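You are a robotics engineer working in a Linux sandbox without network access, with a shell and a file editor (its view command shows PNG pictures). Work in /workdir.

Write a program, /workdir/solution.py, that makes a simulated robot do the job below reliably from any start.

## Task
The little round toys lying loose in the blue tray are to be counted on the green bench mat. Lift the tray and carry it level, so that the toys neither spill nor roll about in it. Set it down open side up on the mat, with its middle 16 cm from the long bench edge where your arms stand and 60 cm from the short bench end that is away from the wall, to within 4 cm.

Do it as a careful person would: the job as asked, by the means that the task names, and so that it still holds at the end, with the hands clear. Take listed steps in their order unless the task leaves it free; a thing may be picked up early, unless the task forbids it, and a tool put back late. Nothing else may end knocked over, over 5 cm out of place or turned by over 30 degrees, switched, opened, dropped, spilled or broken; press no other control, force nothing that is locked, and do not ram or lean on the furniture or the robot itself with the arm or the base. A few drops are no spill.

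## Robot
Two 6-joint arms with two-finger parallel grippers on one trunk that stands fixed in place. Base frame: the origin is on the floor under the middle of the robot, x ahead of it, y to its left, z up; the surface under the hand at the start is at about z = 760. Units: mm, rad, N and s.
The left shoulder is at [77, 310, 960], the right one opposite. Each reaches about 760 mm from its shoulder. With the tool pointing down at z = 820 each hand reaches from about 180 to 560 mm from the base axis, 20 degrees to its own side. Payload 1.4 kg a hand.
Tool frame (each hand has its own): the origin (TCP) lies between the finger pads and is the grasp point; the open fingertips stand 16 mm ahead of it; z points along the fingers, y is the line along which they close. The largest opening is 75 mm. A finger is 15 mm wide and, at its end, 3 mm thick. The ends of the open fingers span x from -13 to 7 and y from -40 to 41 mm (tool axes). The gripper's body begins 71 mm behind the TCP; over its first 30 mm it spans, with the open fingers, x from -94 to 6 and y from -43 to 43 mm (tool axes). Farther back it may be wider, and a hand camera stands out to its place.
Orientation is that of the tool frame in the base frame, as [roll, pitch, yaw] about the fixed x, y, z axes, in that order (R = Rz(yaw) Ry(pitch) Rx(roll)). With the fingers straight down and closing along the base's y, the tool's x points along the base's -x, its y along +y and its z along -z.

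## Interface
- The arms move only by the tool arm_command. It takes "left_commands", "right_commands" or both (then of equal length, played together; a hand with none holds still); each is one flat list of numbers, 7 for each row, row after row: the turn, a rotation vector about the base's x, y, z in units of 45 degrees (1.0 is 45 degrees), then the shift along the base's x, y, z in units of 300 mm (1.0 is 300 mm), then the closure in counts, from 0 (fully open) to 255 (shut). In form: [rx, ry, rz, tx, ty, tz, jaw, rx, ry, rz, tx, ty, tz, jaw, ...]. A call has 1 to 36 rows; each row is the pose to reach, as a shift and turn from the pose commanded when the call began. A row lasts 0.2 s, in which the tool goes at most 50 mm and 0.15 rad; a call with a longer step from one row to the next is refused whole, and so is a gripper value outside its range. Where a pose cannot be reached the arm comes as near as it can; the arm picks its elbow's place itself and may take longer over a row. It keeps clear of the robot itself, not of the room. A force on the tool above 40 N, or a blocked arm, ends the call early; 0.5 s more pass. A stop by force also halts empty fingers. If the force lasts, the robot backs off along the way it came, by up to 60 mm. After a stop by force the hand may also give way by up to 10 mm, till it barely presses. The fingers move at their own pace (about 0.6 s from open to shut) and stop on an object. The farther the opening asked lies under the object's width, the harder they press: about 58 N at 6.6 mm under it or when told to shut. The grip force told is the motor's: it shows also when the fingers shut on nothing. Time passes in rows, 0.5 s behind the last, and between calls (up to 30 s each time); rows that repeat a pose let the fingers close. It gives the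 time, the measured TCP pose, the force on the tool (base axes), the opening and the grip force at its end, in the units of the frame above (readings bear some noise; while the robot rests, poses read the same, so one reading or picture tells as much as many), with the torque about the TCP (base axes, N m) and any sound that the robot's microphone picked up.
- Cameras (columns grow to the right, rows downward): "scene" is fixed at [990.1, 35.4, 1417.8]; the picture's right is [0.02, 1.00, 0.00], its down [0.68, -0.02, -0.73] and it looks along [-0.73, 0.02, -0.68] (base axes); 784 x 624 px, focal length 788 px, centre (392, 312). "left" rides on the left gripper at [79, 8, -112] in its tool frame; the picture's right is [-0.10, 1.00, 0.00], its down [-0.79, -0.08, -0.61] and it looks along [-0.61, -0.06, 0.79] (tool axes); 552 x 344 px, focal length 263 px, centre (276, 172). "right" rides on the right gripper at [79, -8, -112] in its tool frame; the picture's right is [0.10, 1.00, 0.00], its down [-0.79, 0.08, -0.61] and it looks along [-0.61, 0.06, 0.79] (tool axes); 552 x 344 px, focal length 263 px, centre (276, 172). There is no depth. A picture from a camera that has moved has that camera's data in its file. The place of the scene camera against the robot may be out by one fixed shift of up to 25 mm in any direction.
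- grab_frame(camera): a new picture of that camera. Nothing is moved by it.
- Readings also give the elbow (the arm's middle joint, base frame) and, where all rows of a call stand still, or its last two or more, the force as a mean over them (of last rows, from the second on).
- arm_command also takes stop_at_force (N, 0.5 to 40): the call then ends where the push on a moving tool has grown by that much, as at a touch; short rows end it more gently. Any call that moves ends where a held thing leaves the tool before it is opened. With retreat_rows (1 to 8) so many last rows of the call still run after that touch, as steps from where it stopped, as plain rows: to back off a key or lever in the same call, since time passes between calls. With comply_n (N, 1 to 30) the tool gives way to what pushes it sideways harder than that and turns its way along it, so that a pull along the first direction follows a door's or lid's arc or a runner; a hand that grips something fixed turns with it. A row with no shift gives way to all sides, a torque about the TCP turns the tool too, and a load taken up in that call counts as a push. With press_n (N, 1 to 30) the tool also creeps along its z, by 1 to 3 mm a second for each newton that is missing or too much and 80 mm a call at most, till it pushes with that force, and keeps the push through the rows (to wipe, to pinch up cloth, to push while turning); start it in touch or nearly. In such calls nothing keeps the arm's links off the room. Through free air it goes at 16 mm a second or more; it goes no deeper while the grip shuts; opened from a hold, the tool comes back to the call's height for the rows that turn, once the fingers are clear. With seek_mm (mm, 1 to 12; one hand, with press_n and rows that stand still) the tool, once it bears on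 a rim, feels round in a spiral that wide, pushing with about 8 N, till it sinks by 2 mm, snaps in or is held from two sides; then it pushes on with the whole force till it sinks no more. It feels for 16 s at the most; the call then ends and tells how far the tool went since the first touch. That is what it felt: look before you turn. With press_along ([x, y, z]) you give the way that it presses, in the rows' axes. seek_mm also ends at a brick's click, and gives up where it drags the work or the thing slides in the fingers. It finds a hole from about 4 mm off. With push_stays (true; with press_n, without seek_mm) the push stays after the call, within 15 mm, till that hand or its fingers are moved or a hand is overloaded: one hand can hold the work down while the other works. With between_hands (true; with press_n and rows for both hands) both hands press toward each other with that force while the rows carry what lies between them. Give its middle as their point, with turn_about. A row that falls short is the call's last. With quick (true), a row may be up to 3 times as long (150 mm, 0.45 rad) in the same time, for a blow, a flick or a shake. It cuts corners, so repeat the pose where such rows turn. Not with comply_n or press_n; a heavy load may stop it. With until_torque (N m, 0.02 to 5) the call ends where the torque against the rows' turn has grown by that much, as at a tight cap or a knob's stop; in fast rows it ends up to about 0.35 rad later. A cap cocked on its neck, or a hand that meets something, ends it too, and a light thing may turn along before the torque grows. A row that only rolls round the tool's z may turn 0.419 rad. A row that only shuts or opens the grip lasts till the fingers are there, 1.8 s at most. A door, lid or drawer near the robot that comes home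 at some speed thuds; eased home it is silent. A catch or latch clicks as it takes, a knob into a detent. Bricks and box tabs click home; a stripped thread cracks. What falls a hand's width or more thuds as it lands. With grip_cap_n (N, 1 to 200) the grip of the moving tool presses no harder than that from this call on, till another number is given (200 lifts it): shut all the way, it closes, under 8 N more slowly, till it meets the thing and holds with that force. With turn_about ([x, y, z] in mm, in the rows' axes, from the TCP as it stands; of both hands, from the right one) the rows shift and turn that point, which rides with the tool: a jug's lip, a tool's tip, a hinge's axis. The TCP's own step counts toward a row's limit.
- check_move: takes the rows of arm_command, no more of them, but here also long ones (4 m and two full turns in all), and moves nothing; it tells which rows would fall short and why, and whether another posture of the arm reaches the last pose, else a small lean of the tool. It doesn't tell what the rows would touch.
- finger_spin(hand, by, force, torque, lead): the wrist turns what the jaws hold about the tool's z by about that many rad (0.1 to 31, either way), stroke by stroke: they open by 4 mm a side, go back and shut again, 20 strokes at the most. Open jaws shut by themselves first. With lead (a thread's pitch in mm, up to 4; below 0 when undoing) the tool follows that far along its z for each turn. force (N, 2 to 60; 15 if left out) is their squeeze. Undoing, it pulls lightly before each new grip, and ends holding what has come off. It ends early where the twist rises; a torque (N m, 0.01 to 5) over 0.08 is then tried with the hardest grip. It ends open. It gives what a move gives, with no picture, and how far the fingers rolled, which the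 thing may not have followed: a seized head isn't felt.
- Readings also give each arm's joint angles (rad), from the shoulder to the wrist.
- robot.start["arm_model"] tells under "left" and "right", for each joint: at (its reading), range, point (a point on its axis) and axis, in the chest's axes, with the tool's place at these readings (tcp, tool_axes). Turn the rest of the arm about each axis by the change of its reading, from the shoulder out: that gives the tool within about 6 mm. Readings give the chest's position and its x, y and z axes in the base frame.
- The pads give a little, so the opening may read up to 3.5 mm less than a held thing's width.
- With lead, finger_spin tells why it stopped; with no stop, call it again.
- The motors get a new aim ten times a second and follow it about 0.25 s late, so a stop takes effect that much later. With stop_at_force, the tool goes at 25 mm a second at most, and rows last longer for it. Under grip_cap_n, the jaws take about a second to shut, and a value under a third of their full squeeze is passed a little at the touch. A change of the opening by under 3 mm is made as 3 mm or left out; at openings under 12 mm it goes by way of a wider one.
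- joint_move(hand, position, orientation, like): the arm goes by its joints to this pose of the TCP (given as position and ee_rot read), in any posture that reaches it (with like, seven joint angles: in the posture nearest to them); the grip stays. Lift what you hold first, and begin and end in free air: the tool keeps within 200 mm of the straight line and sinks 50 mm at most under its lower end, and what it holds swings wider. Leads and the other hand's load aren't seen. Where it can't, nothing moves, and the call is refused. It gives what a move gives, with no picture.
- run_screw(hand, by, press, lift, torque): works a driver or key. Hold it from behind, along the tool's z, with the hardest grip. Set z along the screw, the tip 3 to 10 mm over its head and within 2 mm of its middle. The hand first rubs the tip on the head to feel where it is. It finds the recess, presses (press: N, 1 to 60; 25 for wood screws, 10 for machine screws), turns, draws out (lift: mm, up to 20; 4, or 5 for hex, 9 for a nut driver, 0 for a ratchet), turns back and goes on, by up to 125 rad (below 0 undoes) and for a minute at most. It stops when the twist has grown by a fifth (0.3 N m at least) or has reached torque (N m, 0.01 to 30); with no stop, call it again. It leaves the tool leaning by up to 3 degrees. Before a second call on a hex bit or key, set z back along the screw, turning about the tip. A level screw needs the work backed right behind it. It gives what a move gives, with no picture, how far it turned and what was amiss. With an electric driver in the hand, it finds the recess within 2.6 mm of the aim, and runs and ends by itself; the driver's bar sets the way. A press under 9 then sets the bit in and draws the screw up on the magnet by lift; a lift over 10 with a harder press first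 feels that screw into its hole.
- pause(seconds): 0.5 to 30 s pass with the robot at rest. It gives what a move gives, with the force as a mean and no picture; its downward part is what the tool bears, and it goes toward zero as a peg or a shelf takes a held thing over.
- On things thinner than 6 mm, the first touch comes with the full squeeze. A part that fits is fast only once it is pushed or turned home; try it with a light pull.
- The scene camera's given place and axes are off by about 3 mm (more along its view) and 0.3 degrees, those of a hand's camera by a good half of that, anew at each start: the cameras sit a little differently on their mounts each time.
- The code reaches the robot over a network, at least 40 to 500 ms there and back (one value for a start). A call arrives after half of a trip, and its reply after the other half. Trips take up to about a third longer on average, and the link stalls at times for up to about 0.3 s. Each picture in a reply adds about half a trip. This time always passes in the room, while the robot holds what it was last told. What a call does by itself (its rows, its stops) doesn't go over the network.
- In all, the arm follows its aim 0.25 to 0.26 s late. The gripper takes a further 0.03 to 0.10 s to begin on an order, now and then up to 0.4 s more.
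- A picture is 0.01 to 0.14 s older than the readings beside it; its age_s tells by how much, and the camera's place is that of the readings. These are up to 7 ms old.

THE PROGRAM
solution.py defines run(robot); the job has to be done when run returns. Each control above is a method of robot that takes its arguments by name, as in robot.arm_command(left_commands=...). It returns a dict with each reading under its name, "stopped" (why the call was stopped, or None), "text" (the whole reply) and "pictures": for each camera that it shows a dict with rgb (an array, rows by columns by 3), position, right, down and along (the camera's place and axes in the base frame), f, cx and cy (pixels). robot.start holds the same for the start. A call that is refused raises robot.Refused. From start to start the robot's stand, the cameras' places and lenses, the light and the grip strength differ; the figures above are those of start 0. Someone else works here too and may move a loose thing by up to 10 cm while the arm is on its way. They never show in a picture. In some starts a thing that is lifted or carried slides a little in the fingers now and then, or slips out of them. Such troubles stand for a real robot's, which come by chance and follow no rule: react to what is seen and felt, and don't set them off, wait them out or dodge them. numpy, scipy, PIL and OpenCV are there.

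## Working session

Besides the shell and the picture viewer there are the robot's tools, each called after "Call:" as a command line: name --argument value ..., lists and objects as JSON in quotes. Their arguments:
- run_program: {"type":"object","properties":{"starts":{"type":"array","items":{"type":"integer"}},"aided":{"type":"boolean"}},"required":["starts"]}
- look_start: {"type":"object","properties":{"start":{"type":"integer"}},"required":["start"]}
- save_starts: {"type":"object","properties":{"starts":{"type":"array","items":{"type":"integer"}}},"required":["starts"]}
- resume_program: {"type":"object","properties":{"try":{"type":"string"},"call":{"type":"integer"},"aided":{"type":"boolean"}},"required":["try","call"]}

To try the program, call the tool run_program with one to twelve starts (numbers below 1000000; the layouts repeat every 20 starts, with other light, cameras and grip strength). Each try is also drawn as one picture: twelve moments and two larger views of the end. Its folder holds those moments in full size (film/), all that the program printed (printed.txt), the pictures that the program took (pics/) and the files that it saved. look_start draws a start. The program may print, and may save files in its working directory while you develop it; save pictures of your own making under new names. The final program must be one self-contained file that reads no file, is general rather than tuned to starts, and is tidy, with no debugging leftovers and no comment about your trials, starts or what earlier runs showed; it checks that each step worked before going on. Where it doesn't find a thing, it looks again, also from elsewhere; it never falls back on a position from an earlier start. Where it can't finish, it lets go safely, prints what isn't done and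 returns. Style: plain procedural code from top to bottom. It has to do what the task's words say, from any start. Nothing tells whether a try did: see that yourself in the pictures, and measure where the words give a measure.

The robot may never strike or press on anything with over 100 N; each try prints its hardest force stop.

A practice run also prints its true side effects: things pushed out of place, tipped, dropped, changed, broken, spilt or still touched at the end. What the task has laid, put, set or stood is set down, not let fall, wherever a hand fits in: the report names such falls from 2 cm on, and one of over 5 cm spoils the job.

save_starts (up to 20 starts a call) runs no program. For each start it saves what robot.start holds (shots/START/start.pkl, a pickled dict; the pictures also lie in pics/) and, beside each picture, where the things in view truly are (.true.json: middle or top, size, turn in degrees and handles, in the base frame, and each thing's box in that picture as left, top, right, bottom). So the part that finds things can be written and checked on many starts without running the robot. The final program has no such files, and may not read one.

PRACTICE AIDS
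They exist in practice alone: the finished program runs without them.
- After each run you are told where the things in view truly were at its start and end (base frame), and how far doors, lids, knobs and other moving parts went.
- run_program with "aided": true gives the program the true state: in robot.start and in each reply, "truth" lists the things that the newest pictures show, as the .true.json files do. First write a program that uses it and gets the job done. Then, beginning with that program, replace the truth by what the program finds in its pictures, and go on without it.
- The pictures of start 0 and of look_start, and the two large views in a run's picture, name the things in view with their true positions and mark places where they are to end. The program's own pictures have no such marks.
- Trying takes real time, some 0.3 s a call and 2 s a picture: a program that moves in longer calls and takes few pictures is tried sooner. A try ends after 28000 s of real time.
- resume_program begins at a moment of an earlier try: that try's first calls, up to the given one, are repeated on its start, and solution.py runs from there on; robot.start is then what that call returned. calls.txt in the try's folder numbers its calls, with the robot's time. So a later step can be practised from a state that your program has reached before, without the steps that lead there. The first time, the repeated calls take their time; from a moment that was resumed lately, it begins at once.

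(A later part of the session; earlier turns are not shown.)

View /workdir/runs/016_start107/film.png

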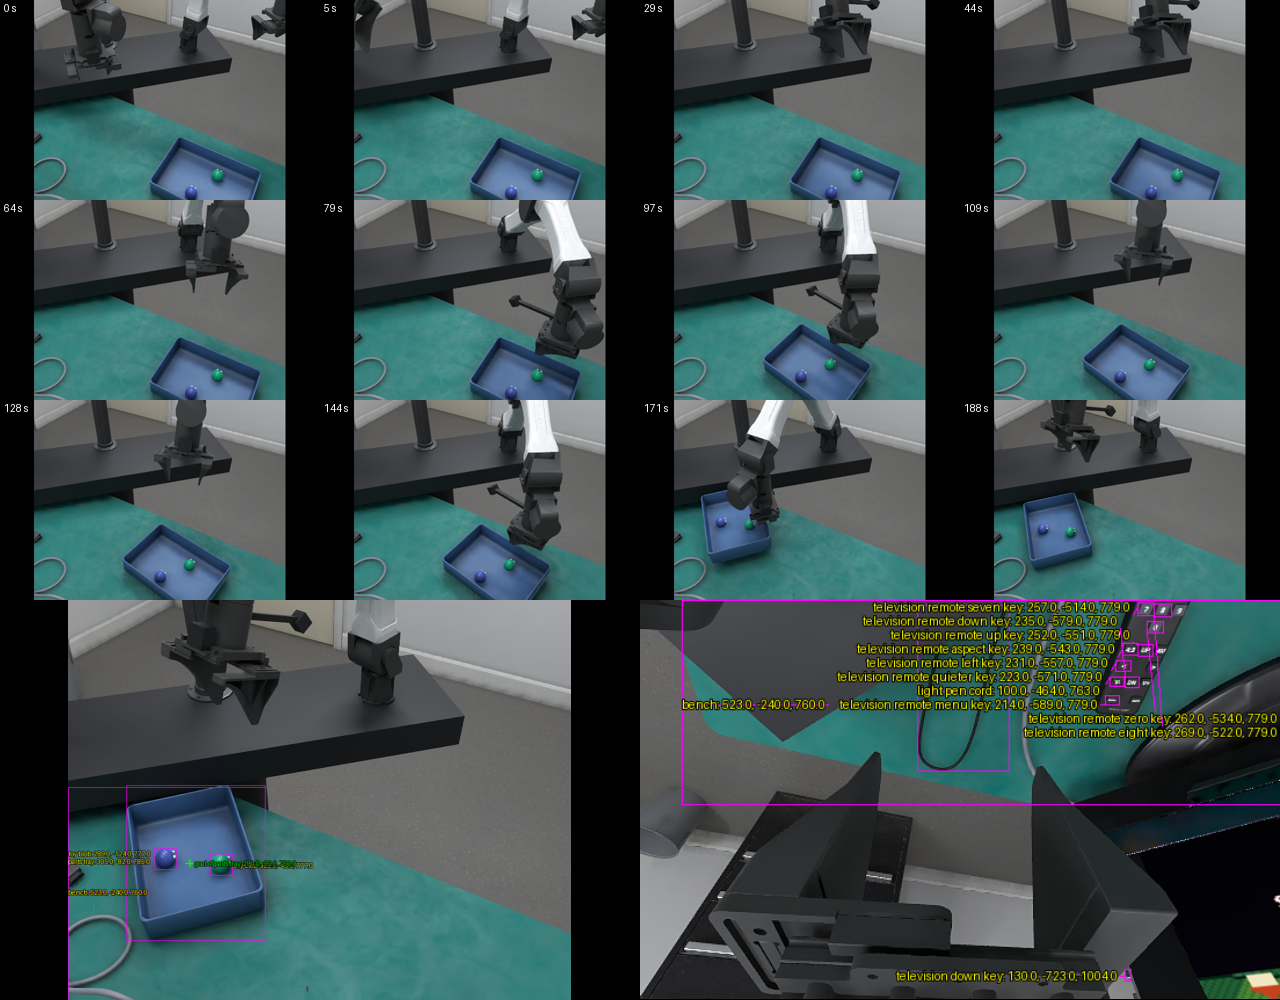

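```bash
cd /workdir && ls runs/016_start107 runs/016_start107/film && cat runs/016_start107/printed.txt | cut -c1-300 && python3 - <<'E'
import numpy as np
goal={'A':(361,-163),'B':(325.5,-127.5),'C':(290,-92)}
R={100:('A',360,-163,-49,(349,-120),(371,-206)),101:('C',301,-93,-81,(314,-50),(287,-135)),102:('B',332,-125,-49,(320,-82),(343,-168)),
103:('A',367,-159,-49,(356,-116),(378,-202)),104:('C',300,-83,-85,(316,-40),(283,-123)),105:('B',324,-122,-49,(313,-79),(336,-166)),
106:('A',364,-159,-49,(353,-116),(375,-201)),107:('C',305,-82,-87,(323,-43),(289,-124)),108:('B',325,-126,-49,(313,-83),(336,-169)),
109:('C',304,-82,-85,(320,-41),(287,-124)),110:('B',325,-126,-49,(314,-84),(337,-170)),111:('C',301,-81,-85,(318,-39),(285,-123))}
def loc(p,c,a):
    a=np.radians(a);d=np.subtract(p,c);return np.array([d[0]*np.cos(a)+d[1]*np.sin(a),-d[0]*np.sin(a)+d[1]*np.cos(a)])
t0=[loc((587,177),(601,134),-45),loc((615,92),(601,134),-45)]
for s,(l,x,y,a,p,q) in R.items():
    print(s,l,'miss %.0f'%np.hypot(x-goal[l][0],y-goal[l][1]),'toy shifts',[round(float(np.linalg.norm(loc(k,(x,y),a)-t)),1) for k,t in zip((p,q),t0)])
E
```

```text
runs/016_start107:
calls.txt
film
film.png
pics
printed.txt
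solution.py

runs/016_start107/film:
00_0s.png
01_5s.png
02_29s.png
03_44s.png
04_64s.png
05_79s.png
06_97s.png
07_109s.png
08_128s.png
09_144s.png
10_171s.png
11_188s.png
The tray slid in the fingers and is set down for a new grip.
Done: the tray stands 16 mm from its place and the hands are clear.
100 A miss 1 toy shifts [0.9, 0.1]
101 C miss 11 toy shifts [0.9, 0.7]
102 B miss 7 toy shifts [1.4, 0.1]
103 A miss 7 toy shifts [0.9, 0.1]
104 C miss 13 toy shifts [1.4, 1.4]
105 B miss 6 toy shifts [0.9, 1.5]
106 A miss 5 toy shifts [0.9, 0.9]
107 C miss 18 toy shifts [2.4, 2.2]
108 B miss 2 toy shifts [1.4, 0.1]
109 C miss 17 toy shifts [1.3, 1.1]
110 B miss 2 toy shifts [1.9, 1.5]
111 C miss 16 toy shifts [0.1, 0.9]
```

Call:
run_program --starts '[2012,3013,4014,5015,6016,7017,8018,9019,10020,11021,12022,13023]' --aided false

```text
start 2012: the program ran to its end; ended at 121 s after 75 calls; force stops 0; side effects: none; picture: runs/017_start2012/film.png
truly, at the start (base frame, mm): parts tray middle [601.0, 134.0, 785.0], turned -45.0 degrees; light pen plug middle [309.0, -308.0, 767.0], turned -45.0 degrees; light pen middle [269.0, -404.0, 767.0], turned -135.0 degrees; power meter middle [660.0, -148.0, 809.0], turned -123.0 degrees; phono plug middle [453.0, -425.0, 765.0], turned 74.0 degrees; television mains cord middle [364.0, -466.0, 791.0]; toy blob middle [615.0, 92.0, 777.0], turned -135.0 degrees; console reset button middle [544.0, -437.0, 831.0], slid to -0.0 (shut 0.0, open 3.0); power adapter middle [708.0, -67.0, 811.0], turned -123.0 degrees; toy blob middle [587.0, 177.0, 777.0], turned -135.0 degrees; console power switch middle [576.0, -438.0, 832.0], slid to 12.0 (shut 0.0, open 12.0)
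truly, at the end (base frame, mm): parts tray middle [329.0, -128.0, 785.0], turned -49.0 degrees; bench top [559.0, -276.0, 760.0], turned -135.0 degrees; toy blob middle [318.0, -85.0, 777.0], turned -139.0 degrees; light pen cord middle [136.0, -499.0, 763.0]; toy blob middle [340.0, -171.0, 777.0], turned -139.0 degrees; light pen middle [269.0, -404.0, 767.0], turned -135.0 degrees; television volume up key middle [166.0, -757.0, 980.0], slid to -0.0 (shut 0.0, open 2.0); television down key middle [166.0, -759.0, 1004.0], slid to -0.0 (shut 0.0, open 2.0); television remote aspect key middle [274.0, -579.0, 779.0], slid to -0.0 (shut 0.0, open 1.0); television remote left key middle [266.0, -593.0, 779.0], slid to -0.0 (shut 0.0, open 1.0); television remote seven key middle [292.0, -550.0, 779.0], slid to -0.0 (shut 0.0, open 1.0); television remote quieter key middle [258.0, -606.0, 779.0], slid to -0.0 (shut 0.0, open 1.0); television remote menu key middle [249.0, -624.0, 779.0], slid to -0.0 (shut 0.0, open 1.0); television remote up key middle [287.0, -587.0, 779.0], slid to -0.0 (shut 0.0, open 1.0); television remote zero key middle [298.0, -569.0, 779.0], slid to -0.0 (shut 0.0, open 1.0); television remote eight key middle [305.0, -557.0, 779.0], slid to -0.0 (shut 0.0, open 1.0)
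truly, parts that move: console reset button slides from 0 (shut) to 3 (open) mm: -0 at the start, -0 to -0 on the way, -0 at the end; console power switch slides from 0 (shut) to 12 (open) mm: 12 at the start, 12 to 12 on the way, 12 at the end; meter reset key slides from 0 (shut) to 1 (open) mm: -0 at the start, -0 to -0 on the way, -0 at the end; meter mode key slides from 0 (shut) to 1 (open) mm: -0 at the start, -0 to -0 on the way, -0 at the end; television volume up key slides from 0 (shut) to 2 (open) mm: -0 at the start, -0 to -0 on the way, -0 at the end; television down key slides from 0 (shut) to 2 (open) mm: -0 at the start, -0 to -0 on the way, -0 at the end; television up key slides from 0 (shut) to 2 (open) mm: -0 at the start, -0 to -0 on the way, -0 at the end; television remote aspect key slides from 0 (shut) to 1 (open) mm: -0 at the start, -0 to -0 on the way, -0 at the end
Done: the tray stands 3 mm from its place and the hands are clear.

start 3013: the program ran to its end; ended at 120 s after 76 calls; force stops 0; side effects: none; picture: runs/017_start3013/film.png
truly, at the start (base frame, mm): parts tray middle [601.0, 134.0, 785.0], turned -45.0 degrees; bench top [559.0, -276.0, 760.0], turned -135.0 degrees; light pen plug middle [309.0, -308.0, 767.0], turned -45.0 degrees; light pen middle [269.0, -404.0, 767.0], turned -135.0 degrees; toy blob middle [587.0, 177.0, 777.0], turned -135.0 degrees; television plug middle [640.0, -179.0, 857.0], turned -123.0 degrees; television mains cord middle [364.0, -466.0, 791.0]; phono plug middle [453.0, -425.0, 765.0], turned 74.0 degrees; console reset button middle [544.0, -437.0, 831.0], slid to -0.0 (shut 0.0, open 3.0); toy blob middle [615.0, 92.0, 777.0], turned -135.0 degrees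; power meter middle [660.0, -148.0, 809.0], turned -123.0 degrees; meter reset key middle [680.0, -153.0, 840.0], slid to -0.0 (shut 0.0, open 1.0); meter mode key middle [693.0, -133.0, 840.0], slid to -0.0 (shut 0.0, open 1.0); gamepad plug middle [663.0, -331.0, 791.0], turned 179.0 degrees; power adapter middle [708.0, -67.0, 811.0], turned -123.0 degrees; black lead middle [441.0, -536.0, 762.0]
truly, at the end (base frame, mm): parts tray middle [326.0, -126.0, 785.0], turned -49.0 degrees; bench top [559.0, -276.0, 760.0], turned -135.0 degrees; toy blob middle [315.0, -83.0, 777.0], turned -139.0 degrees; light pen cord middle [136.0, -499.0, 763.0]; toy blob middle [337.0, -170.0, 777.0], turned -139.0 degrees; light pen middle [269.0, -404.0, 767.0], turned -135.0 degrees; television volume up key middle [166.0, -757.0, 980.0], slid to -0.0 (shut 0.0, open 2.0); television remote aspect key middle [274.0, -579.0, 779.0], slid to -0.0 (shut 0.0, open 1.0); television down key middle [166.0, -759.0, 1004.0], slid to -0.0 (shut 0.0, open 2.0); television remote left key middle [266.0, -593.0, 779.0], slid to -0.0 (shut 0.0, open 1.0); television remote seven key middle [292.0, -550.0, 779.0], slid to -0.0 (shut 0.0, open 1.0); television remote quieter key middle [258.0, -606.0, 779.0], slid to -0.0 (shut 0.0, open 1.0); television remote menu key middle [249.0, -624.0, 779.0], slid to -0.0 (shut 0.0, open 1.0); television remote up key middle [287.0, -587.0, 779.0], slid to -0.0 (shut 0.0, open 1.0); television remote zero key middle [298.0, -569.0, 779.0], slid to -0.0 (shut 0.0, open 1.0); television remote eight key middle [305.0, -557.0, 779.0], slid to -0.0 (shut 0.0, open 1.0)
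truly, parts that move: console reset button slides from 0 (shut) to 3 (open) mm: -0 at the start, -0 to -0 on the way, -0 at the end; meter reset key slides from 0 (shut) to 1 (open) mm: -0 at the start, -0 to -0 on the way, -0 at the end; meter mode key slides from 0 (shut) to 1 (open) mm: -0 at the start, -0 to -0 on the way, -0 at the end; television volume up key slides from 0 (shut) to 2 (open) mm: -0 at the start, -0 to -0 on the way, -0 at the end; television remote aspect key slides from 0 (shut) to 1 (open) mm: -0 at the start, -0 to -0 on the way, -0 at the end; television down key slides from 0 (shut) to 2 (open) mm: -0 at the start, -0 to -0 on the way, -0 at the end; television remote seven key slides from 0 (shut) to 1 (open) mm: -0 at the start, -0 to -0 on the way, -0 at the end; television remote left key slides from 0 (shut) to 1 (open) mm: -0 at the start, -0 to -0 on the way, -0 at the end
Done: the tray stands 3 mm from its place and the hands are clear.

start 4014: the program ran to its end; ended at 192 s after 109 calls; force stops 0; side effects: none; picture: runs/017_start4014/film.png
truly, at the start (base frame, mm): parts tray middle [601.0, 134.0, 785.0], turned -45.0 degrees; bench top [559.0, -276.0, 760.0], turned -135.0 degrees; light pen plug middle [309.0, -308.0, 767.0], turned -45.0 degrees; light pen middle [270.0, -404.0, 767.0], turned -135.0 degrees; television plug middle [640.0, -178.0, 857.0], turned -123.0 degrees; television mains cord middle [364.0, -466.0, 791.0]; phono plug middle [453.0, -425.0, 765.0], turned 74.0 degrees; power meter middle [660.0, -148.0, 809.0], turned -123.0 degrees; meter reset key middle [680.0, -153.0, 840.0], slid to -0.0 (shut 0.0, open 1.0); console reset button middle [544.0, -437.0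, 831.0], slid to -0.0 (shut 0.0, open 3.0); meter mode key middle [693.0, -133.0, 840.0], slid to -0.0 (shut 0.0, open 1.0); console power switch middle [576.0, -438.0, 832.0], slid to 12.0 (shut 0.0, open 12.0); toy blob middle [615.0, 92.0, 777.0], turned -135.0 degrees; power adapter middle [708.0, -66.0, 811.0], turned -123.0 degrees; gamepad plug middle [663.0, -331.0, 791.0], turned 179.0 degrees
truly, at the end (base frame, mm): parts tray middle [329.0, -127.0, 785.0], turned -53.0 degrees; bench top [559.0, -276.0, 760.0], turned -135.0 degrees; toy blob middle [323.0, -87.0, 777.0], turned -143.0 degrees; light pen cord middle [136.0, -499.0, 763.0]; toy blob middle [336.0, -169.0, 777.0], turned -143.0 degrees; light pen middle [270.0, -404.0, 767.0], turned -135.0 degrees; television volume up key middle [166.0, -757.0, 980.0], slid to -0.0 (shut 0.0, open 2.0); television down key middle [166.0, -759.0, 1004.0], slid to -0.0 (shut 0.0, open 2.0); television remote aspect key middle [275.0, -579.0, 779.0], slid to -0.0 (shut 0.0, open 1.0); television remote left key middle [266.0, -593.0, 779.0], slid to -0.0 (shut 0.0, open 1.0); television remote seven key middle [292.0, -550.0, 779.0], slid to -0.0 (shut 0.0, open 1.0); television remote quieter key middle [258.0, -606.0, 779.0], slid to -0.0 (shut 0.0, open 1.0); television remote menu key middle [249.0, -624.0, 779.0], slid to -0.0 (shut 0.0, open 1.0); television remote up key middle [287.0, -587.0, 779.0], slid to -0.0 (shut 0.0, open 1.0); television remote zero key middle [298.0, -569.0, 779.0], slid to -0.0 (shut 0.0, open 1.0); television remote eight key middle [305.0, -557.0, 779.0], slid to -0.0 (shut 0.0, open 1.0)
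truly, parts that move: meter reset key slides from 0 (shut) to 1 (open) mm: -0 at the start, -0 to -0 on the way, -0 at the end; console reset button slides from 0 (shut) to 3 (open) mm: -0 at the start, -0 to -0 on the way, -0 at the end; meter mode key slides from 0 (shut) to 1 (open) mm: -0 at the start, -0 to -0 on the way, -0 at the end; console power switch slides from 0 (shut) to 12 (open) mm: 12 at the start, 12 to 12 on the way, 12 at the end; television volume up key slides from 0 (shut) to 2 (open) mm: -0 at the start, -0 to -0 on the way, -0 at the end; television down key slides from 0 (shut) to 2 (open) mm: -0 at the start, -0 to -0 on the way, -0 at the end; television remote aspect key slides from 0 (shut) to 1 (open) mm: -0 at the start, -0 to -0 on the way, -0 at the end; television remote left key slides from 0 (shut) to 1 (open) mm: -0 at the start, -0 to -0 on the way, -0 at the end
The tray slid in the fingers and is set down for a new grip.
Done: the tray stands 2 mm from its place and the hands are clear.

start 5015: the program ran to its end; ended at 138 s after 76 calls; force stops 0; side effects: none; picture: runs/017_start5015/film.png
truly, at the start (base frame, mm): parts tray middle [601.0, 134.0, 785.0], turned -45.0 degrees; bench top [559.0, -276.0, 760.0], turned -135.0 degrees; light pen plug middle [309.0, -308.0, 767.0], turned -45.0 degrees; toy blob middle [587.0, 177.0, 777.0], turned -135.0 degrees; toy blob middle [615.0, 92.0, 777.0], turned -135.0 degrees; light pen middle [269.0, -404.0, 767.0], turned -135.0 degrees; television plug middle [640.0, -179.0, 857.0], turned -123.0 degrees; power meter middle [660.0, -148.0, 809.0], turned -123.0 degrees; television mains cord middle [364.0, -466.0, 791.0]; phono plug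 middle [453.0, -425.0, 765.0], turned 74.0 degrees; meter reset key middle [680.0, -153.0, 840.0], slid to -0.0 (shut 0.0, open 1.0); meter mode key middle [693.0, -133.0, 840.0], slid to -0.0 (shut 0.0, open 1.0); console reset button middle [544.0, -437.0, 831.0], slid to -0.0 (shut 0.0, open 3.0); console power switch middle [576.0, -438.0, 832.0], slid to 12.0 (shut 0.0, open 12.0)
truly, at the end (base frame, mm): parts tray middle [328.0, -126.0, 785.0], turned -49.0 degrees; bench top [559.0, -276.0, 760.0], turned -135.0 degrees; toy blob middle [316.0, -82.0, 777.0], turned -139.0 degrees; light pen cord middle [136.0, -499.0, 763.0]; toy blob middle [338.0, -168.0, 777.0], turned -139.0 degrees; light pen middle [269.0, -404.0, 767.0], turned -135.0 degrees; television remote aspect key middle [274.0, -579.0, 779.0], slid to -0.0 (shut 0.0, open 1.0); television remote seven key middle [292.0, -550.0, 779.0], slid to -0.0 (shut 0.0, open 1.0); television remote left key middle [266.0, -593.0, 779.0], slid to -0.0 (shut 0.0, open 1.0); television remote four key middle [299.0, -538.0, 779.0], slid to -0.0 (shut 0.0, open 1.0); television remote quieter key middle [258.0, -606.0, 779.0], slid to -0.0 (shut 0.0, open 1.0); television volume up key middle [166.0, -757.0, 980.0], slid to -0.0 (shut 0.0, open 2.0); television down key middle [166.0, -759.0, 1004.0], slid to -0.0 (shut 0.0, open 2.0); television remote menu key middle [249.0, -624.0, 779.0], slid to -0.0 (shut 0.0, open 1.0); television remote zero key middle [298.0, -569.0, 779.0], slid to -0.0 (shut 0.0, open 1.0); television remote up key middle [287.0, -587.0, 779.0], slid to -0.0 (shut 0.0, open 1.0)
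truly, parts that move: meter reset key slides from 0 (shut) to 1 (open) mm: -0 at the start, -0 to -0 on the way, -0 at the end; meter mode key slides from 0 (shut) to 1 (open) mm: -0 at the start, -0 to -0 on the way, -0 at the end; console reset button slides from 0 (shut) to 3 (open) mm: -0 at the start, -0 to -0 on the way, -0 at the end; console power switch slides from 0 (shut) to 12 (open) mm: 12 at the start, 12 to 12 on the way, 12 at the end; television remote aspect key slides from 0 (shut) to 1 (open) mm: -0 at the start, -0 to -0 on the way, -0 at the end; television remote seven key slides from 0 (shut) to 1 (open) mm: -0 at the start, -0 to -0 on the way, -0 at the end; television volume up key slides from 0 (shut) to 2 (open) mm: -0 at the start, -0 to -0 on the way, -0 at the end; television remote left key slides from 0 (shut) to 1 (open) mm: -0 at the start, -0 to -0 on the way, -0 at the end
Done: the tray stands 1 mm from its place and the hands are clear.

start 6016: the program ran to its end; ended at 166 s after 107 calls; force stops 0; side effects: none; picture: runs/017_start6016/film.png
truly, at the start (base frame, mm): parts tray middle [601.0, 134.0, 785.0], turned -45.0 degrees; bench top [559.0, -276.0, 760.0], turned -135.0 degrees; light pen plug middle [309.0, -308.0, 767.0], turned -45.0 degrees; toy blob middle [587.0, 177.0, 777.0], turned -135.0 degrees; toy blob middle [615.0, 92.0, 777.0], turned -135.0 degrees; light pen middle [269.0, -404.0, 767.0], turned -135.0 degrees; television plug middle [640.0, -179.0, 857.0], turned -123.0 degrees
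truly, at the end (base frame, mm): parts tray middle [331.0, -119.0, 785.0], turned -46.0 degrees; bench top [559.0, -276.0, 760.0], turned -135.0 degrees; toy blob middle [318.0, -78.0, 777.0], turned -135.0 degrees; light pen cord middle [136.0, -499.0, 763.0]; toy blob middle [344.0, -161.0, 777.0], turned -136.0 degrees; light pen middle [269.0, -404.0, 767.0], turned -135.0 degrees; television volume up key middle [166.0, -757.0, 980.0], slid to -0.0 (shut 0.0, open 2.0); television remote aspect key middle [274.0, -579.0, 779.0], slid to -0.0 (shut 0.0, open 1.0); television down key middle [166.0, -759.0, 1004.0], slid to -0.0 (shut 0.0, open 2.0); television remote seven key middle [292.0, -550.0, 779.0], slid to -0.0 (shut 0.0, open 1.0); television remote left key middle [266.0, -593.0, 779.0], slid to -0.0 (shut 0.0, open 1.0); television remote quieter key middle [258.0, -606.0, 779.0], slid to -0.0 (shut 0.0, open 1.0); television up key middle [166.0, -761.0, 1027.0], slid to -0.0 (shut 0.0, open 2.0); television remote menu key middle [249.0, -624.0, 779.0], slid to -0.0 (shut 0.0, open 1.0); television remote zero key middle [298.0, -569.0, 779.0], slid to -0.0 (shut 0.0, open 1.0); television remote up key middle [287.0, -587.0, 779.0], slid to -0.0 (shut 0.0, open 1.0)
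truly, parts that move: console reset button slides from 0 (shut) to 3 (open) mm: -0 at the start, -0 to -0 on the way, -0 at the end; console power switch slides from 0 (shut) to 12 (open) mm: 12 at the start, 12 to 12 on the way, 12 at the end; meter reset key slides from 0 (shut) to 1 (open) mm: -0 at the start, -0 to -0 on the way, -0 at the end; meter mode key slides from 0 (shut) to 1 (open) mm: -0 at the start, -0 to -0 on the way, -0 at the end; television volume up key slides from 0 (shut) to 2 (open) mm: -0 at the start, -0 to -0 on the way, -0 at the end; television down key slides from 0 (shut) to 2 (open) mm: -0 at the start, -0 to -0 on the way, -0 at the end; television remote aspect key slides from 0 (shut) to 1 (open) mm: -0 at the start, -0 to -0 on the way, -0 at the end; television remote left key slides from 0 (shut) to 1 (open) mm: -0 at the start, -0 to -0 on the way, -0 at the end
The tray slid in the fingers and is set down for a new grip.
Done: the tray stands 2 mm from its place and the hands are clear.

start 7017: the program ran to its end; ended at 114 s after 75 calls; force stops 0; side effects: none; picture: runs/017_start7017/film.png
truly, at the start (base frame, mm): parts tray middle [601.0, 134.0, 785.0], turned -45.0 degrees; light pen plug middle [309.0, -308.0, 767.0], turned -45.0 degrees; television plug middle [640.0, -179.0, 857.0], turned -123.0 degrees; light pen middle [269.0, -404.0, 767.0], turned -135.0 degrees; power meter middle [660.0, -148.0, 809.0], turned -123.0 degrees; television mains cord middle [364.0, -466.0, 791.0]; phono plug middle [453.0, -425.0, 765.0], turned 74.0 degrees; console reset button middle [544.0, -437.0, 831.0], slid to -0.0 (shut 0.0, open 3.0); toy blob middle [615.0, 92.0, 777.0], turned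 -135.0 degrees; power adapter middle [708.0, -67.0, 811.0], turned -123.0 degrees; console power switch middle [576.0, -438.0, 832.0], slid to 12.0 (shut 0.0, open 12.0)
truly, at the end (base frame, mm): parts tray middle [328.0, -123.0, 785.0], turned -49.0 degrees; bench top [559.0, -276.0, 760.0], turned -135.0 degrees; toy blob middle [317.0, -80.0, 777.0], turned -139.0 degrees; light pen cord middle [136.0, -499.0, 763.0]; toy blob middle [339.0, -167.0, 777.0], turned -139.0 degrees; light pen middle [269.0, -404.0, 767.0], turned -135.0 degrees; television volume up key middle [166.0, -757.0, 980.0], slid to -0.0 (shut 0.0, open 2.0); television down key middle [166.0, -759.0, 1004.0], slid to -0.0 (shut 0.0, open 2.0); television remote aspect key middle [274.0, -579.0, 779.0], slid to -0.0 (shut 0.0, open 1.0); television remote left key middle [266.0, -593.0, 779.0], slid to -0.0 (shut 0.0, open 1.0); television remote seven key middle [292.0, -550.0, 779.0], slid to -0.0 (shut 0.0, open 1.0); television remote quieter key middle [258.0, -606.0, 779.0], slid to -0.0 (shut 0.0, open 1.0); television remote menu key middle [249.0, -624.0, 779.0], slid to -0.0 (shut 0.0, open 1.0); television remote up key middle [287.0, -587.0, 779.0], slid to -0.0 (shut 0.0, open 1.0); television remote zero key middle [298.0, -569.0, 779.0], slid to -0.0 (shut 0.0, open 1.0); television remote eight key middle [305.0, -557.0, 779.0], slid to -0.0 (shut 0.0, open 1.0)
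truly, parts that move: console reset button slides from 0 (shut) to 3 (open) mm: -0 at the start, -0 to -0 on the way, -0 at the end; console power switch slides from 0 (shut) to 12 (open) mm: 12 at the start, 12 to 12 on the way, 12 at the end; meter reset key slides from 0 (shut) to 1 (open) mm: -0 at the start, -0 to -0 on the way, -0 at the end; meter mode key slides from 0 (shut) to 1 (open) mm: -0 at the start, -0 to -0 on the way, -0 at the end; television volume up key slides from 0 (shut) to 2 (open) mm: -0 at the start, -0 to -0 on the way, -0 at the end; television down key slides from 0 (shut) to 2 (open) mm: -0 at the start, -0 to -0 on the way, -0 at the end; television remote aspect key slides from 0 (shut) to 1 (open) mm: -0 at the start, -0 to -0 on the way, -0 at the end; television up key slides from 0 (shut) to 2 (open) mm: -0 at the start, -0 to -0 on the way, -0 at the end
Done: the tray stands 2 mm from its place and the hands are clear.

start 8018: the program ran to its end; ended at 117 s after 75 calls; force stops 0; side effects: none; picture: runs/017_start8018/film.png
truly, at the start (base frame, mm): parts tray middle [601.0, 134.0, 785.0], turned -45.0 degrees; bench top [559.0, -276.0, 760.0], turned -135.0 degrees; light pen plug middle [309.0, -308.0, 767.0], turned -45.0 degrees; light pen middle [269.0, -404.0, 767.0], turned -135.0 degrees; television plug middle [640.0, -179.0, 857.0], turned -123.0 degrees; toy blob middle [587.0, 177.0, 777.0], turned -135.0 degrees; power meter middle [660.0, -148.0, 809.0], turned -123.0 degrees; television mains cord middle [364.0, -466.0, 791.0]; meter reset key middle [680.0, -153.0, 840.0], slid to -0.0 (shut 0.0, open 1.0); phono plug middle [453.0, -425.0, 765.0], turned 74.0 degrees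; meter mode key middle [693.0, -133.0, 840.0], slid to -0.0 (shut 0.0, open 1.0); toy blob middle [615.0, 92.0, 777.0], turned -135.0 degrees; console reset button middle [544.0, -437.0, 831.0], slid to -0.0 (shut 0.0, open 3.0); power adapter middle [708.0, -67.0, 811.0], turned -123.0 degrees; console power switch middle [576.0, -438.0, 832.0], slid to 12.0 (shut 0.0, open 12.0)
truly, at the end (base frame, mm): parts tray middle [329.0, -125.0, 785.0], turned -49.0 degrees; bench top [559.0, -276.0, 760.0], turned -135.0 degrees; toy blob middle [318.0, -82.0, 777.0], turned -139.0 degrees; light pen cord middle [136.0, -499.0, 763.0]; toy blob middle [341.0, -169.0, 777.0], turned -139.0 degrees; light pen middle [269.0, -404.0, 767.0], turned -135.0 degrees; television volume up key middle [166.0, -757.0, 980.0], slid to -0.0 (shut 0.0, open 2.0); television remote aspect key middle [274.0, -579.0, 779.0], slid to -0.0 (shut 0.0, open 1.0); television down key middle [166.0, -759.0, 1004.0], slid to -0.0 (shut 0.0, open 2.0); television remote left key middle [266.0, -593.0, 779.0], slid to -0.0 (shut 0.0, open 1.0); television remote seven key middle [292.0, -550.0, 779.0], slid to -0.0 (shut 0.0, open 1.0); television remote quieter key middle [258.0, -606.0, 779.0], slid to -0.0 (shut 0.0, open 1.0); television remote menu key middle [249.0, -624.0, 779.0], slid to -0.0 (shut 0.0, open 1.0); television remote up key middle [287.0, -587.0, 779.0], slid to -0.0 (shut 0.0, open 1.0); television remote zero key middle [298.0, -569.0, 779.0], slid to -0.0 (shut 0.0, open 1.0); television remote eight key middle [305.0, -557.0, 779.0], slid to -0.0 (shut 0.0, open 1.0)
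truly, parts that move: meter reset key slides from 0 (shut) to 1 (open) mm: -0 at the start, -0 to -0 on the way, -0 at the end; meter mode key slides from 0 (shut) to 1 (open) mm: -0 at the start, -0 to -0 on the way, -0 at the end; console reset button slides from 0 (shut) to 3 (open) mm: -0 at the start, -0 to -0 on the way, -0 at the end; console power switch slides from 0 (shut) to 12 (open) mm: 12 at the start, 12 to 12 on the way, 12 at the end; television volume up key slides from 0 (shut) to 2 (open) mm: -0 at the start, -0 to -0 on the way, -0 at the end; television down key slides from 0 (shut) to 2 (open) mm: -0 at the start, -0 to -0 on the way, -0 at the end; television remote aspect key slides from 0 (shut) to 1 (open) mm: -0 at the start, -0 to -0 on the way, -0 at the end; television remote left key slides from 0 (shut) to 1 (open) mm: -0 at the start, -0 to -0 on the way, -0 at the end
Done: the tray stands 1 mm from its place and the hands are clear.

start 9019: the program ran to its end; ended at 144 s after 78 calls; force stops 0; side effects: none; picture: runs/017_start9019/film.png
truly, at the start (base frame, mm): parts tray middle [601.0, 134.0, 785.0], turned -45.0 degrees; bench top [559.0, -276.0, 760.0], turned -135.0 degrees; light pen plug middle [309.0, -308.0, 767.0], turned -45.0 degrees; light pen middle [270.0, -404.0, 767.0], turned -135.0 degrees; television plug middle [640.0, -178.0, 857.0], turned -123.0 degrees; television mains cord middle [364.0, -466.0, 791.0]; phono plug middle [453.0, -425.0, 765.0], turned 74.0 degrees; power meter middle [660.0, -148.0, 809.0], turned -123.0 degrees; meter reset key middle [680.0, -153.0, 840.0], slid to -0.0 (shut 0.0, open 1.0); console reset button middle [544.0, -437.0, 831.0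], slid to -0.0 (shut 0.0, open 3.0); meter mode key middle [693.0, -133.0, 840.0], slid to -0.0 (shut 0.0, open 1.0); console power switch middle [576.0, -438.0, 832.0], slid to 12.0 (shut 0.0, open 12.0); light pen cord middle [136.0, -499.0, 763.0]; toy blob middle [615.0, 92.0, 777.0], turned -135.0 degrees; power adapter middle [708.0, -66.0, 811.0], turned -123.0 degrees; gamepad plug middle [663.0, -331.0, 791.0], turned 179.0 degrees
truly, at the end (base frame, mm): parts tray middle [327.0, -127.0, 785.0], turned -49.0 degrees; bench top [559.0, -276.0, 760.0], turned -135.0 degrees; toy blob middle [316.0, -84.0, 777.0], turned -139.0 degrees; light pen cord middle [136.0, -499.0, 763.0]; toy blob middle [338.0, -170.0, 777.0], turned -139.0 degrees; light pen middle [270.0, -404.0, 767.0], turned -135.0 degrees; television remote aspect key middle [275.0, -579.0, 779.0], slid to -0.0 (shut 0.0, open 1.0); television remote seven key middle [292.0, -550.0, 779.0], slid to -0.0 (shut 0.0, open 1.0); television remote left key middle [266.0, -593.0, 779.0], slid to -0.0 (shut 0.0, open 1.0); television volume up key middle [166.0, -757.0, 980.0], slid to -0.0 (shut 0.0, open 2.0); television remote quieter key middle [258.0, -606.0, 779.0], slid to -0.0 (shut 0.0, open 1.0); television down key middle [166.0, -759.0, 1004.0], slid to -0.0 (shut 0.0, open 2.0); television remote menu key middle [249.0, -624.0, 779.0], slid to -0.0 (shut 0.0, open 1.0); television remote zero key middle [298.0, -569.0, 779.0], slid to -0.0 (shut 0.0, open 1.0); television remote up key middle [287.0, -587.0, 779.0], slid to -0.0 (shut 0.0, open 1.0); television remote eight key middle [305.0, -557.0, 779.0], slid to -0.0 (shut 0.0, open 1.0)
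truly, parts that move: meter reset key slides from 0 (shut) to 1 (open) mm: -0 at the start, -0 to -0 on the way, -0 at the end; console reset button slides from 0 (shut) to 3 (open) mm: -0 at the start, -0 to -0 on the way, -0 at the end; meter mode key slides from 0 (shut) to 1 (open) mm: -0 at the start, -0 to -0 on the way, -0 at the end; console power switch slides from 0 (shut) to 12 (open) mm: 12 at the start, 12 to 12 on the way, 12 at the end; television remote aspect key slides from 0 (shut) to 1 (open) mm: -0 at the start, -0 to -0 on the way, -0 at the end; television volume up key slides from 0 (shut) to 2 (open) mm: -0 at the start, -0 to -0 on the way, -0 at the end; television remote seven key slides from 0 (shut) to 1 (open) mm: -0 at the start, -0 to -0 on the way, -0 at the end; television remote left key slides from 0 (shut) to 1 (open) mm: -0 at the start, -0 to -0 on the way, -0 at the end
Done: the tray stands 1 mm from its place and the hands are clear.

start 10020: the program ran to its end; ended at 134 s after 75 calls; force stops 0; side effects: none; picture: runs/017_start10020/film.png
truly, at the start (base frame, mm): parts tray middle [636.0, 99.0, 785.0], turned -45.0 degrees; bench top [594.0, -311.0, 760.0], turned -135.0 degrees; light pen plug middle [344.0, -343.0, 767.0], turned -45.0 degrees; light pen middle [305.0, -439.0, 767.0], turned -135.0 degrees; toy blob middle [622.0, 142.0, 777.0], turned -135.0 degrees; toy blob middle [651.0, 57.0, 777.0], turned -135.0 degrees; television plug middle [675.0, -214.0, 857.0], turned -123.0 degrees; television mains cord middle [400.0, -501.0, 791.0]; phono plug middle [489.0, -460.0, 765.0], turned 74.0 degrees; power meter middle [695.0, -183.0, 809.0], turned -123.0 degrees
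truly, at the end (base frame, mm): parts tray middle [363.0, -159.0, 785.0], turned -49.0 degrees; bench top [594.0, -311.0, 760.0], turned -135.0 degrees; toy blob middle [351.0, -116.0, 777.0], turned -139.0 degrees; light pen cord middle [171.0, -535.0, 763.0]; toy blob middle [373.0, -202.0, 777.0], turned -139.0 degrees; light pen middle [305.0, -439.0, 767.0], turned -135.0 degrees; television remote seven key middle [327.0, -585.0, 779.0], slid to -0.0 (shut 0.0, open 1.0); television remote aspect key middle [310.0, -614.0, 779.0], slid to -0.0 (shut 0.0, open 1.0); television remote four key middle [335.0, -573.0, 779.0], slid to -0.0 (shut 0.0, open 1.0); television remote left key middle [302.0, -628.0, 779.0], slid to -0.0 (shut 0.0, open 1.0); television remote quieter key middle [293.0, -642.0, 779.0], slid to -0.0 (shut 0.0, open 1.0); television volume down key middle [201.0, -790.0, 957.0], slid to -0.0 (shut 0.0, open 2.0); television volume up key middle [201.0, -792.0, 980.0], slid to -0.0 (shut 0.0, open 2.0); television remote menu key middle [285.0, -660.0, 779.0], slid to -0.0 (shut 0.0, open 1.0); television down key middle [201.0, -794.0, 1004.0], slid to -0.0 (shut 0.0, open 2.0); television remote zero key middle [333.0, -605.0, 779.0], slid to -0.0 (shut 0.0, open 1.0)
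truly, parts that move: meter reset key slides from 0 (shut) to 1 (open) mm: -0 at the start, -0 to -0 on the way, -0 at the end; meter mode key slides from 0 (shut) to 1 (open) mm: -0 at the start, -0 to -0 on the way, -0 at the end; television remote seven key slides from 0 (shut) to 1 (open) mm: -0 at the start, -0 to -0 on the way, -0 at the end; television remote aspect key slides from 0 (shut) to 1 (open) mm: -0 at the start, -0 to -0 on the way, -0 at the end; television remote four key slides from 0 (shut) to 1 (open) mm: -0 at the start, -0 to -0 on the way, -0 at the end; television remote left key slides from 0 (shut) to 1 (open) mm: -0 at the start, -0 to -0 on the way, -0 at the end; television remote quieter key slides from 0 (shut) to 1 (open) mm: -0 at the start, -0 to -0 on the way, -0 at the end; television volume down key slides from 0 (shut) to 2 (open) mm: -0 at the start, -0 to -0 on the way, -0 at the end
Done: the tray stands 3 mm from its place and the hands are clear.

start 11021: the program ran to its end; ended at 117 s after 76 calls; force stops 0; side effects: none; picture: runs/017_start11021/film.png
truly, at the start (base frame, mm): parts tray middle [566.0, 170.0, 785.0], turned -45.0 degrees; bench top [523.0, -240.0, 760.0], turned -135.0 degrees; light pen plug middle [274.0, -272.0, 767.0], turned -45.0 degrees; television plug middle [605.0, -143.0, 857.0], turned -123.0 degrees; power meter middle [624.0, -113.0, 809.0], turned -123.0 degrees; light pen middle [234.0, -368.0, 767.0], turned -135.0 degrees; meter reset key middle [644.0, -118.0, 840.0], slid to -0.0 (shut 0.0, open 1.0); toy blob middle [552.0, 212.0, 777.0], turned -135.0 degrees; meter mode key middle [657.0, -98.0, 840.0], slid to -0.0 (shut 0.0, open 1.0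); phono plug middle [418.0, -389.0, 765.0], turned 74.0 degrees; television mains cord middle [329.0, -431.0, 791.0]; toy blob middle [580.0, 127.0, 777.0], turned -135.0 degrees; console reset button middle [508.0, -402.0, 831.0], slid to -0.0 (shut 0.0, open 3.0); power adapter middle [673.0, -31.0, 811.0], turned -123.0 degrees; console power switch middle [540.0, -403.0, 832.0], slid to 12.0 (shut 0.0, open 12.0); gamepad plug middle [627.0, -296.0, 791.0], turned 179.0 degrees
truly, at the end (base frame, mm): parts tray middle [300.0, -85.0, 785.0], turned -85.0 degrees; bench top [523.0, -240.0, 760.0], turned -135.0 degrees; light pen cord middle [100.0, -464.0, 763.0]; toy blob middle [316.0, -43.0, 777.0], turned -175.0 degrees; television down key middle [130.0, -723.0, 1004.0], slid to -0.0 (shut 0.0, open 2.0); toy blob middle [284.0, -126.0, 777.0], turned -175.0 degrees; television remote aspect key middle [239.0, -543.0, 779.0], slid to -0.0 (shut 0.0, open 1.0); television remote left key middle [231.0, -557.0, 779.0], slid to -0.0 (shut 0.0, open 1.0); television remote quieter key middle [223.0, -571.0, 779.0], slid to -0.0 (shut 0.0, open 1.0); television remote seven key middle [257.0, -514.0, 779.0], slid to -0.0 (shut 0.0, open 1.0); television remote menu key middle [214.0, -589.0, 779.0], slid to -0.0 (shut 0.0, open 1.0); light pen middle [234.0, -368.0, 767.0], turned -135.0 degrees; television remote up key middle [252.0, -551.0, 779.0], slid to -0.0 (shut 0.0, open 1.0); television remote zero key middle [262.0, -534.0, 779.0], slid to -0.0 (shut 0.0, open 1.0); television remote down key middle [235.0, -579.0, 779.0], slid to -0.0 (shut 0.0, open 1.0); television remote eight key middle [269.0, -522.0, 779.0], slid to -0.0 (shut 0.0, open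 1.0)
truly, parts that move: meter reset key slides from 0 (shut) to 1 (open) mm: -0 at the start, -0 to -0 on the way, -0 at the end; meter mode key slides from 0 (shut) to 1 (open) mm: -0 at the start, -0 to -0 on the way, -0 at the end; console reset button slides from 0 (shut) to 3 (open) mm: -0 at the start, -0 to -0 on the way, -0 at the end; console power switch slides from 0 (shut) to 12 (open) mm: 12 at the start, 12 to 12 on the way, 12 at the end; power board switch turns from -12 (shut) to 12 (open) degrees: 12 at the start, 12 to 12 on the way, 12 at the end; television up key slides from 0 (shut) to 2 (open) mm: -0 at the start, -0 to -0 on the way, -0 at the end; television remote aspect key slides from 0 (shut) to 1 (open) mm: -0 at the start, -0 to -0 on the way, -0 at the end; television remote left key slides from 0 (shut) to 1 (open) mm: -0 at the start, -0 to -0 on the way, -0 at the end
Done: the tray stands 15 mm from its place and the hands are clear.

start 12022: the program ran to its end; ended at 31 s after 16 calls; force stops 0; side effects: none; picture: runs/017_start12022/film.png
truly, at the start (base frame, mm): parts tray middle [601.0, 134.0, 785.0], turned -45.0 degrees; bench top [559.0, -276.0, 760.0], turned -135.0 degrees; light pen plug middle [309.0, -308.0, 767.0], turned -45.0 degrees; light pen middle [269.0, -404.0, 767.0], turned -135.0 degrees; television plug middle [640.0, -179.0, 857.0], turned -123.0 degrees; television mains cord middle [364.0, -466.0, 791.0]; phono plug middle [453.0, -425.0, 765.0], turned 74.0 degrees; power meter middle [660.0, -148.0, 809.0], turned -123.0 degrees; meter reset key middle [680.0, -153.0, 840.0], slid to -0.0 (shut 0.0, open 1.0); console reset button middle [544.0, -437.0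, 831.0], slid to -0.0 (shut 0.0, open 3.0); meter mode key middle [693.0, -133.0, 840.0], slid to -0.0 (shut 0.0, open 1.0); console power switch middle [576.0, -438.0, 832.0], slid to 12.0 (shut 0.0, open 12.0)
truly, at the end (base frame, mm): parts tray middle [601.0, 134.0, 785.0], turned -45.0 degrees; bench top [559.0, -276.0, 760.0], turned -135.0 degrees; toy blob middle [587.0, 177.0, 777.0], turned -135.0 degrees; light pen plug middle [309.0, -308.0, 767.0], turned -45.0 degrees; toy blob middle [615.0, 92.0, 777.0], turned -135.0 degrees; television plug middle [640.0, -179.0, 857.0], turned -123.0 degrees; power meter middle [660.0, -148.0, 809.0], turned -123.0 degrees; meter reset key middle [680.0, -153.0, 840.0], slid to -0.0 (shut 0.0, open 1.0); light pen middle [269.0, -404.0, 767.0], turned -135.0 degrees; meter mode key middle [693.0, -133.0, 840.0], slid to -0.0 (shut 0.0, open 1.0); power adapter middle [708.0, -67.0, 811.0], turned -123.0 degrees; phono plug middle [453.0, -425.0, 765.0], turned 74.0 degrees; television mains cord middle [364.0, -466.0, 791.0]; console reset button middle [544.0, -437.0, 831.0], slid to -0.0 (shut 0.0, open 3.0); power board middle [721.0, -54.0, 777.0], turned -123.0 degrees
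truly, parts that move: meter reset key slides from 0 (shut) to 1 (open) mm: -0 at the start, -0 to -0 on the way, -0 at the end; console reset button slides from 0 (shut) to 3 (open) mm: -0 at the start, -0 to -0 on the way, -0 at the end; meter mode key slides from 0 (shut) to 1 (open) mm: -0 at the start, -0 to -0 on the way, -0 at the end; console power switch slides from 0 (shut) to 12 (open) mm: 12 at the start, 12 to 12 on the way, 12 at the end
Not done: the tray has not been set down at its place, because the right hand's camera did not see the tray and the bench's edge.

start 13023: the program ran to its end; ended at 122 s after 77 calls; force stops 0; side effects: none; picture: runs/017_start13023/film.png
truly, at the start (base frame, mm): parts tray middle [636.0, 99.0, 785.0], turned -45.0 degrees; light pen plug middle [344.0, -343.0, 767.0], turned -45.0 degrees; light pen middle [305.0, -439.0, 767.0], turned -135.0 degrees; television plug middle [675.0, -214.0, 857.0], turned -123.0 degrees; television mains cord middle [400.0, -501.0, 791.0]; phono plug middle [489.0, -460.0, 765.0], turned 74.0 degrees; power meter middle [695.0, -183.0, 809.0], turned -123.0 degrees; meter reset key middle [715.0, -188.0, 840.0], slid to -0.0 (shut 0.0, open 1.0); toy blob middle [651.0, 57.0, 777.0], turned -135.0 degrees; meter mode key middle [728.0, -168.0, 840.0], slid to -0.0 (shut 0.0, open 1.0)
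truly, at the end (base frame, mm): parts tray middle [365.0, -161.0, 785.0], turned -49.0 degrees; bench top [594.0, -311.0, 760.0], turned -135.0 degrees; toy blob middle [354.0, -119.0, 777.0], turned -139.0 degrees; light pen cord middle [171.0, -535.0, 763.0]; toy blob middle [374.0, -202.0, 777.0], turned -138.0 degrees; light pen middle [305.0, -439.0, 767.0], turned -135.0 degrees; television remote seven key middle [327.0, -585.0, 779.0], slid to -0.0 (shut 0.0, open 1.0); television remote four key middle [335.0, -573.0, 779.0], slid to -0.0 (shut 0.0, open 1.0); television remote aspect key middle [310.0, -614.0, 779.0], slid to -0.0 (shut 0.0, open 1.0); television remote one key middle [342.0, -561.0, 779.0], slid to -0.0 (shut 0.0, open 1.0); television remote left key middle [302.0, -628.0, 779.0], slid to -0.0 (shut 0.0, open 1.0); television remote quieter key middle [293.0, -642.0, 779.0], slid to -0.0 (shut 0.0, open 1.0); television volume down key middle [201.0, -790.0, 957.0], slid to -0.0 (shut 0.0, open 2.0); television volume up key middle [201.0, -792.0, 980.0], slid to -0.0 (shut 0.0, open 2.0); television remote menu key middle [285.0, -660.0, 779.0], slid to -0.0 (shut 0.0, open 1.0); television remote zero key middle [333.0, -605.0, 779.0], slid to -0.0 (shut 0.0, open 1.0)
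truly, parts that move: meter reset key slides from 0 (shut) to 1 (open) mm: -0 at the start, -0 to -0 on the way, -0 at the end; meter mode key slides from 0 (shut) to 1 (open) mm: -0 at the start, -0 to -0 on the way, -0 at the end; television remote seven key slides from 0 (shut) to 1 (open) mm: -0 at the start, -0 to -0 on the way, -0 at the end; television remote four key slides from 0 (shut) to 1 (open) mm: -0 at the start, -0 to -0 on the way, -0 at the end; television remote aspect key slides from 0 (shut) to 1 (open) mm: -0 at the start, -0 to -0 on the way, -0 at the end; television remote left key slides from 0 (shut) to 1 (open) mm: -0 at the start, -0 to -0 on the way, -0 at the end; television remote quieter key slides from 0 (shut) to 1 (open) mm: -0 at the start, -0 to -0 on the way, -0 at the end; television volume up key slides from 0 (shut) to 2 (open) mm: -0 at the start, -0 to -0 on the way, -0 at the end
Done: the tray stands 3 mm from its place and the hands are clear.
```

```bash
cd /workdir && ls runs/017_start12022/pics; cat runs/017_start12022/calls.txt | cut -c1-160; ls my; python3 - <<'E'
import cv2,glob,numpy as np
fs=sorted(glob.glob('runs/017_start12022/pics/*right*.png'))
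print(fs)
ims=[cv2.imread(f) for f in fs]
ims=ims[:8]
while len(ims)%2: ims.append(np.zeros_like(ims[0]))
cv2.imwrite('my/v12022.png',np.vstack([np.hstack(ims[i:i+2]) for i in range(0,len(ims),2)]))
E
```

```text
000_left.json
000_left.png
000_right.json
000_right.png
000_scene.json
000_scene.png
001_scene.json
001_scene.png
003_left.json
003_left.png
006_right.json
006_right.png
008_right.json
008_right.png
011_right.json
011_right.png
013_right.json
013_right.png
016_right.json
016_right.png
018_right.json
018_right.png
1 0.2 s grab_frame
2 4.5 s arm_command
3 4.8 s grab_frame
4 10.2 s arm_command
5 10.6 s grab_frame
6 14.0 s arm_command
7 14.4 s grab_frame
8 17.6 s arm_command
9 18.0 s grab_frame
10 20.6 s arm_command
11 21.1 s grab_frame
12 24.4 s arm_command
13 24.8 s grab_frame
14 28.1 s arm_command
15 28.4 s grab_frame
16 30.3 s arm_command
D.pkl
col.py
core.py
core_before_final_tidy.py
data.pkl
data.py
dbg.py
e1.py
e2.py
e3.py
f1.py
f2.py
f3.py
f4.py
f4b.py
f5.py
f6.py
f7.py
ih.pkl
kin.py
lefts.png
lib.py
montage.py
mv.py
o1.txt
o2.txt
ov.py
replay.py
rights.png
scenes.png
show.sh
summ.py
t1.py
t10.py
t11.py
t12.py
t13.py
t14.py
t2.py
t3.py
t4.py
t5.py
t6.py
t7.py
t8.py
t9.py
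tri.py
truth.py
v.png
v2.png
vis.py
['runs/017_start12022/pics/000_right.png', 'runs/017_start12022/pics/006_right.png', 'runs/017_start12022/pics/008_right.png', 'runs/017_start12022/pics/011_right.png', 'runs/017_start12022/pics/013_right.png', 'runs/017_start12022/pics/016_right.png', 'runs/017_start12022/pics/018_right.png']
```

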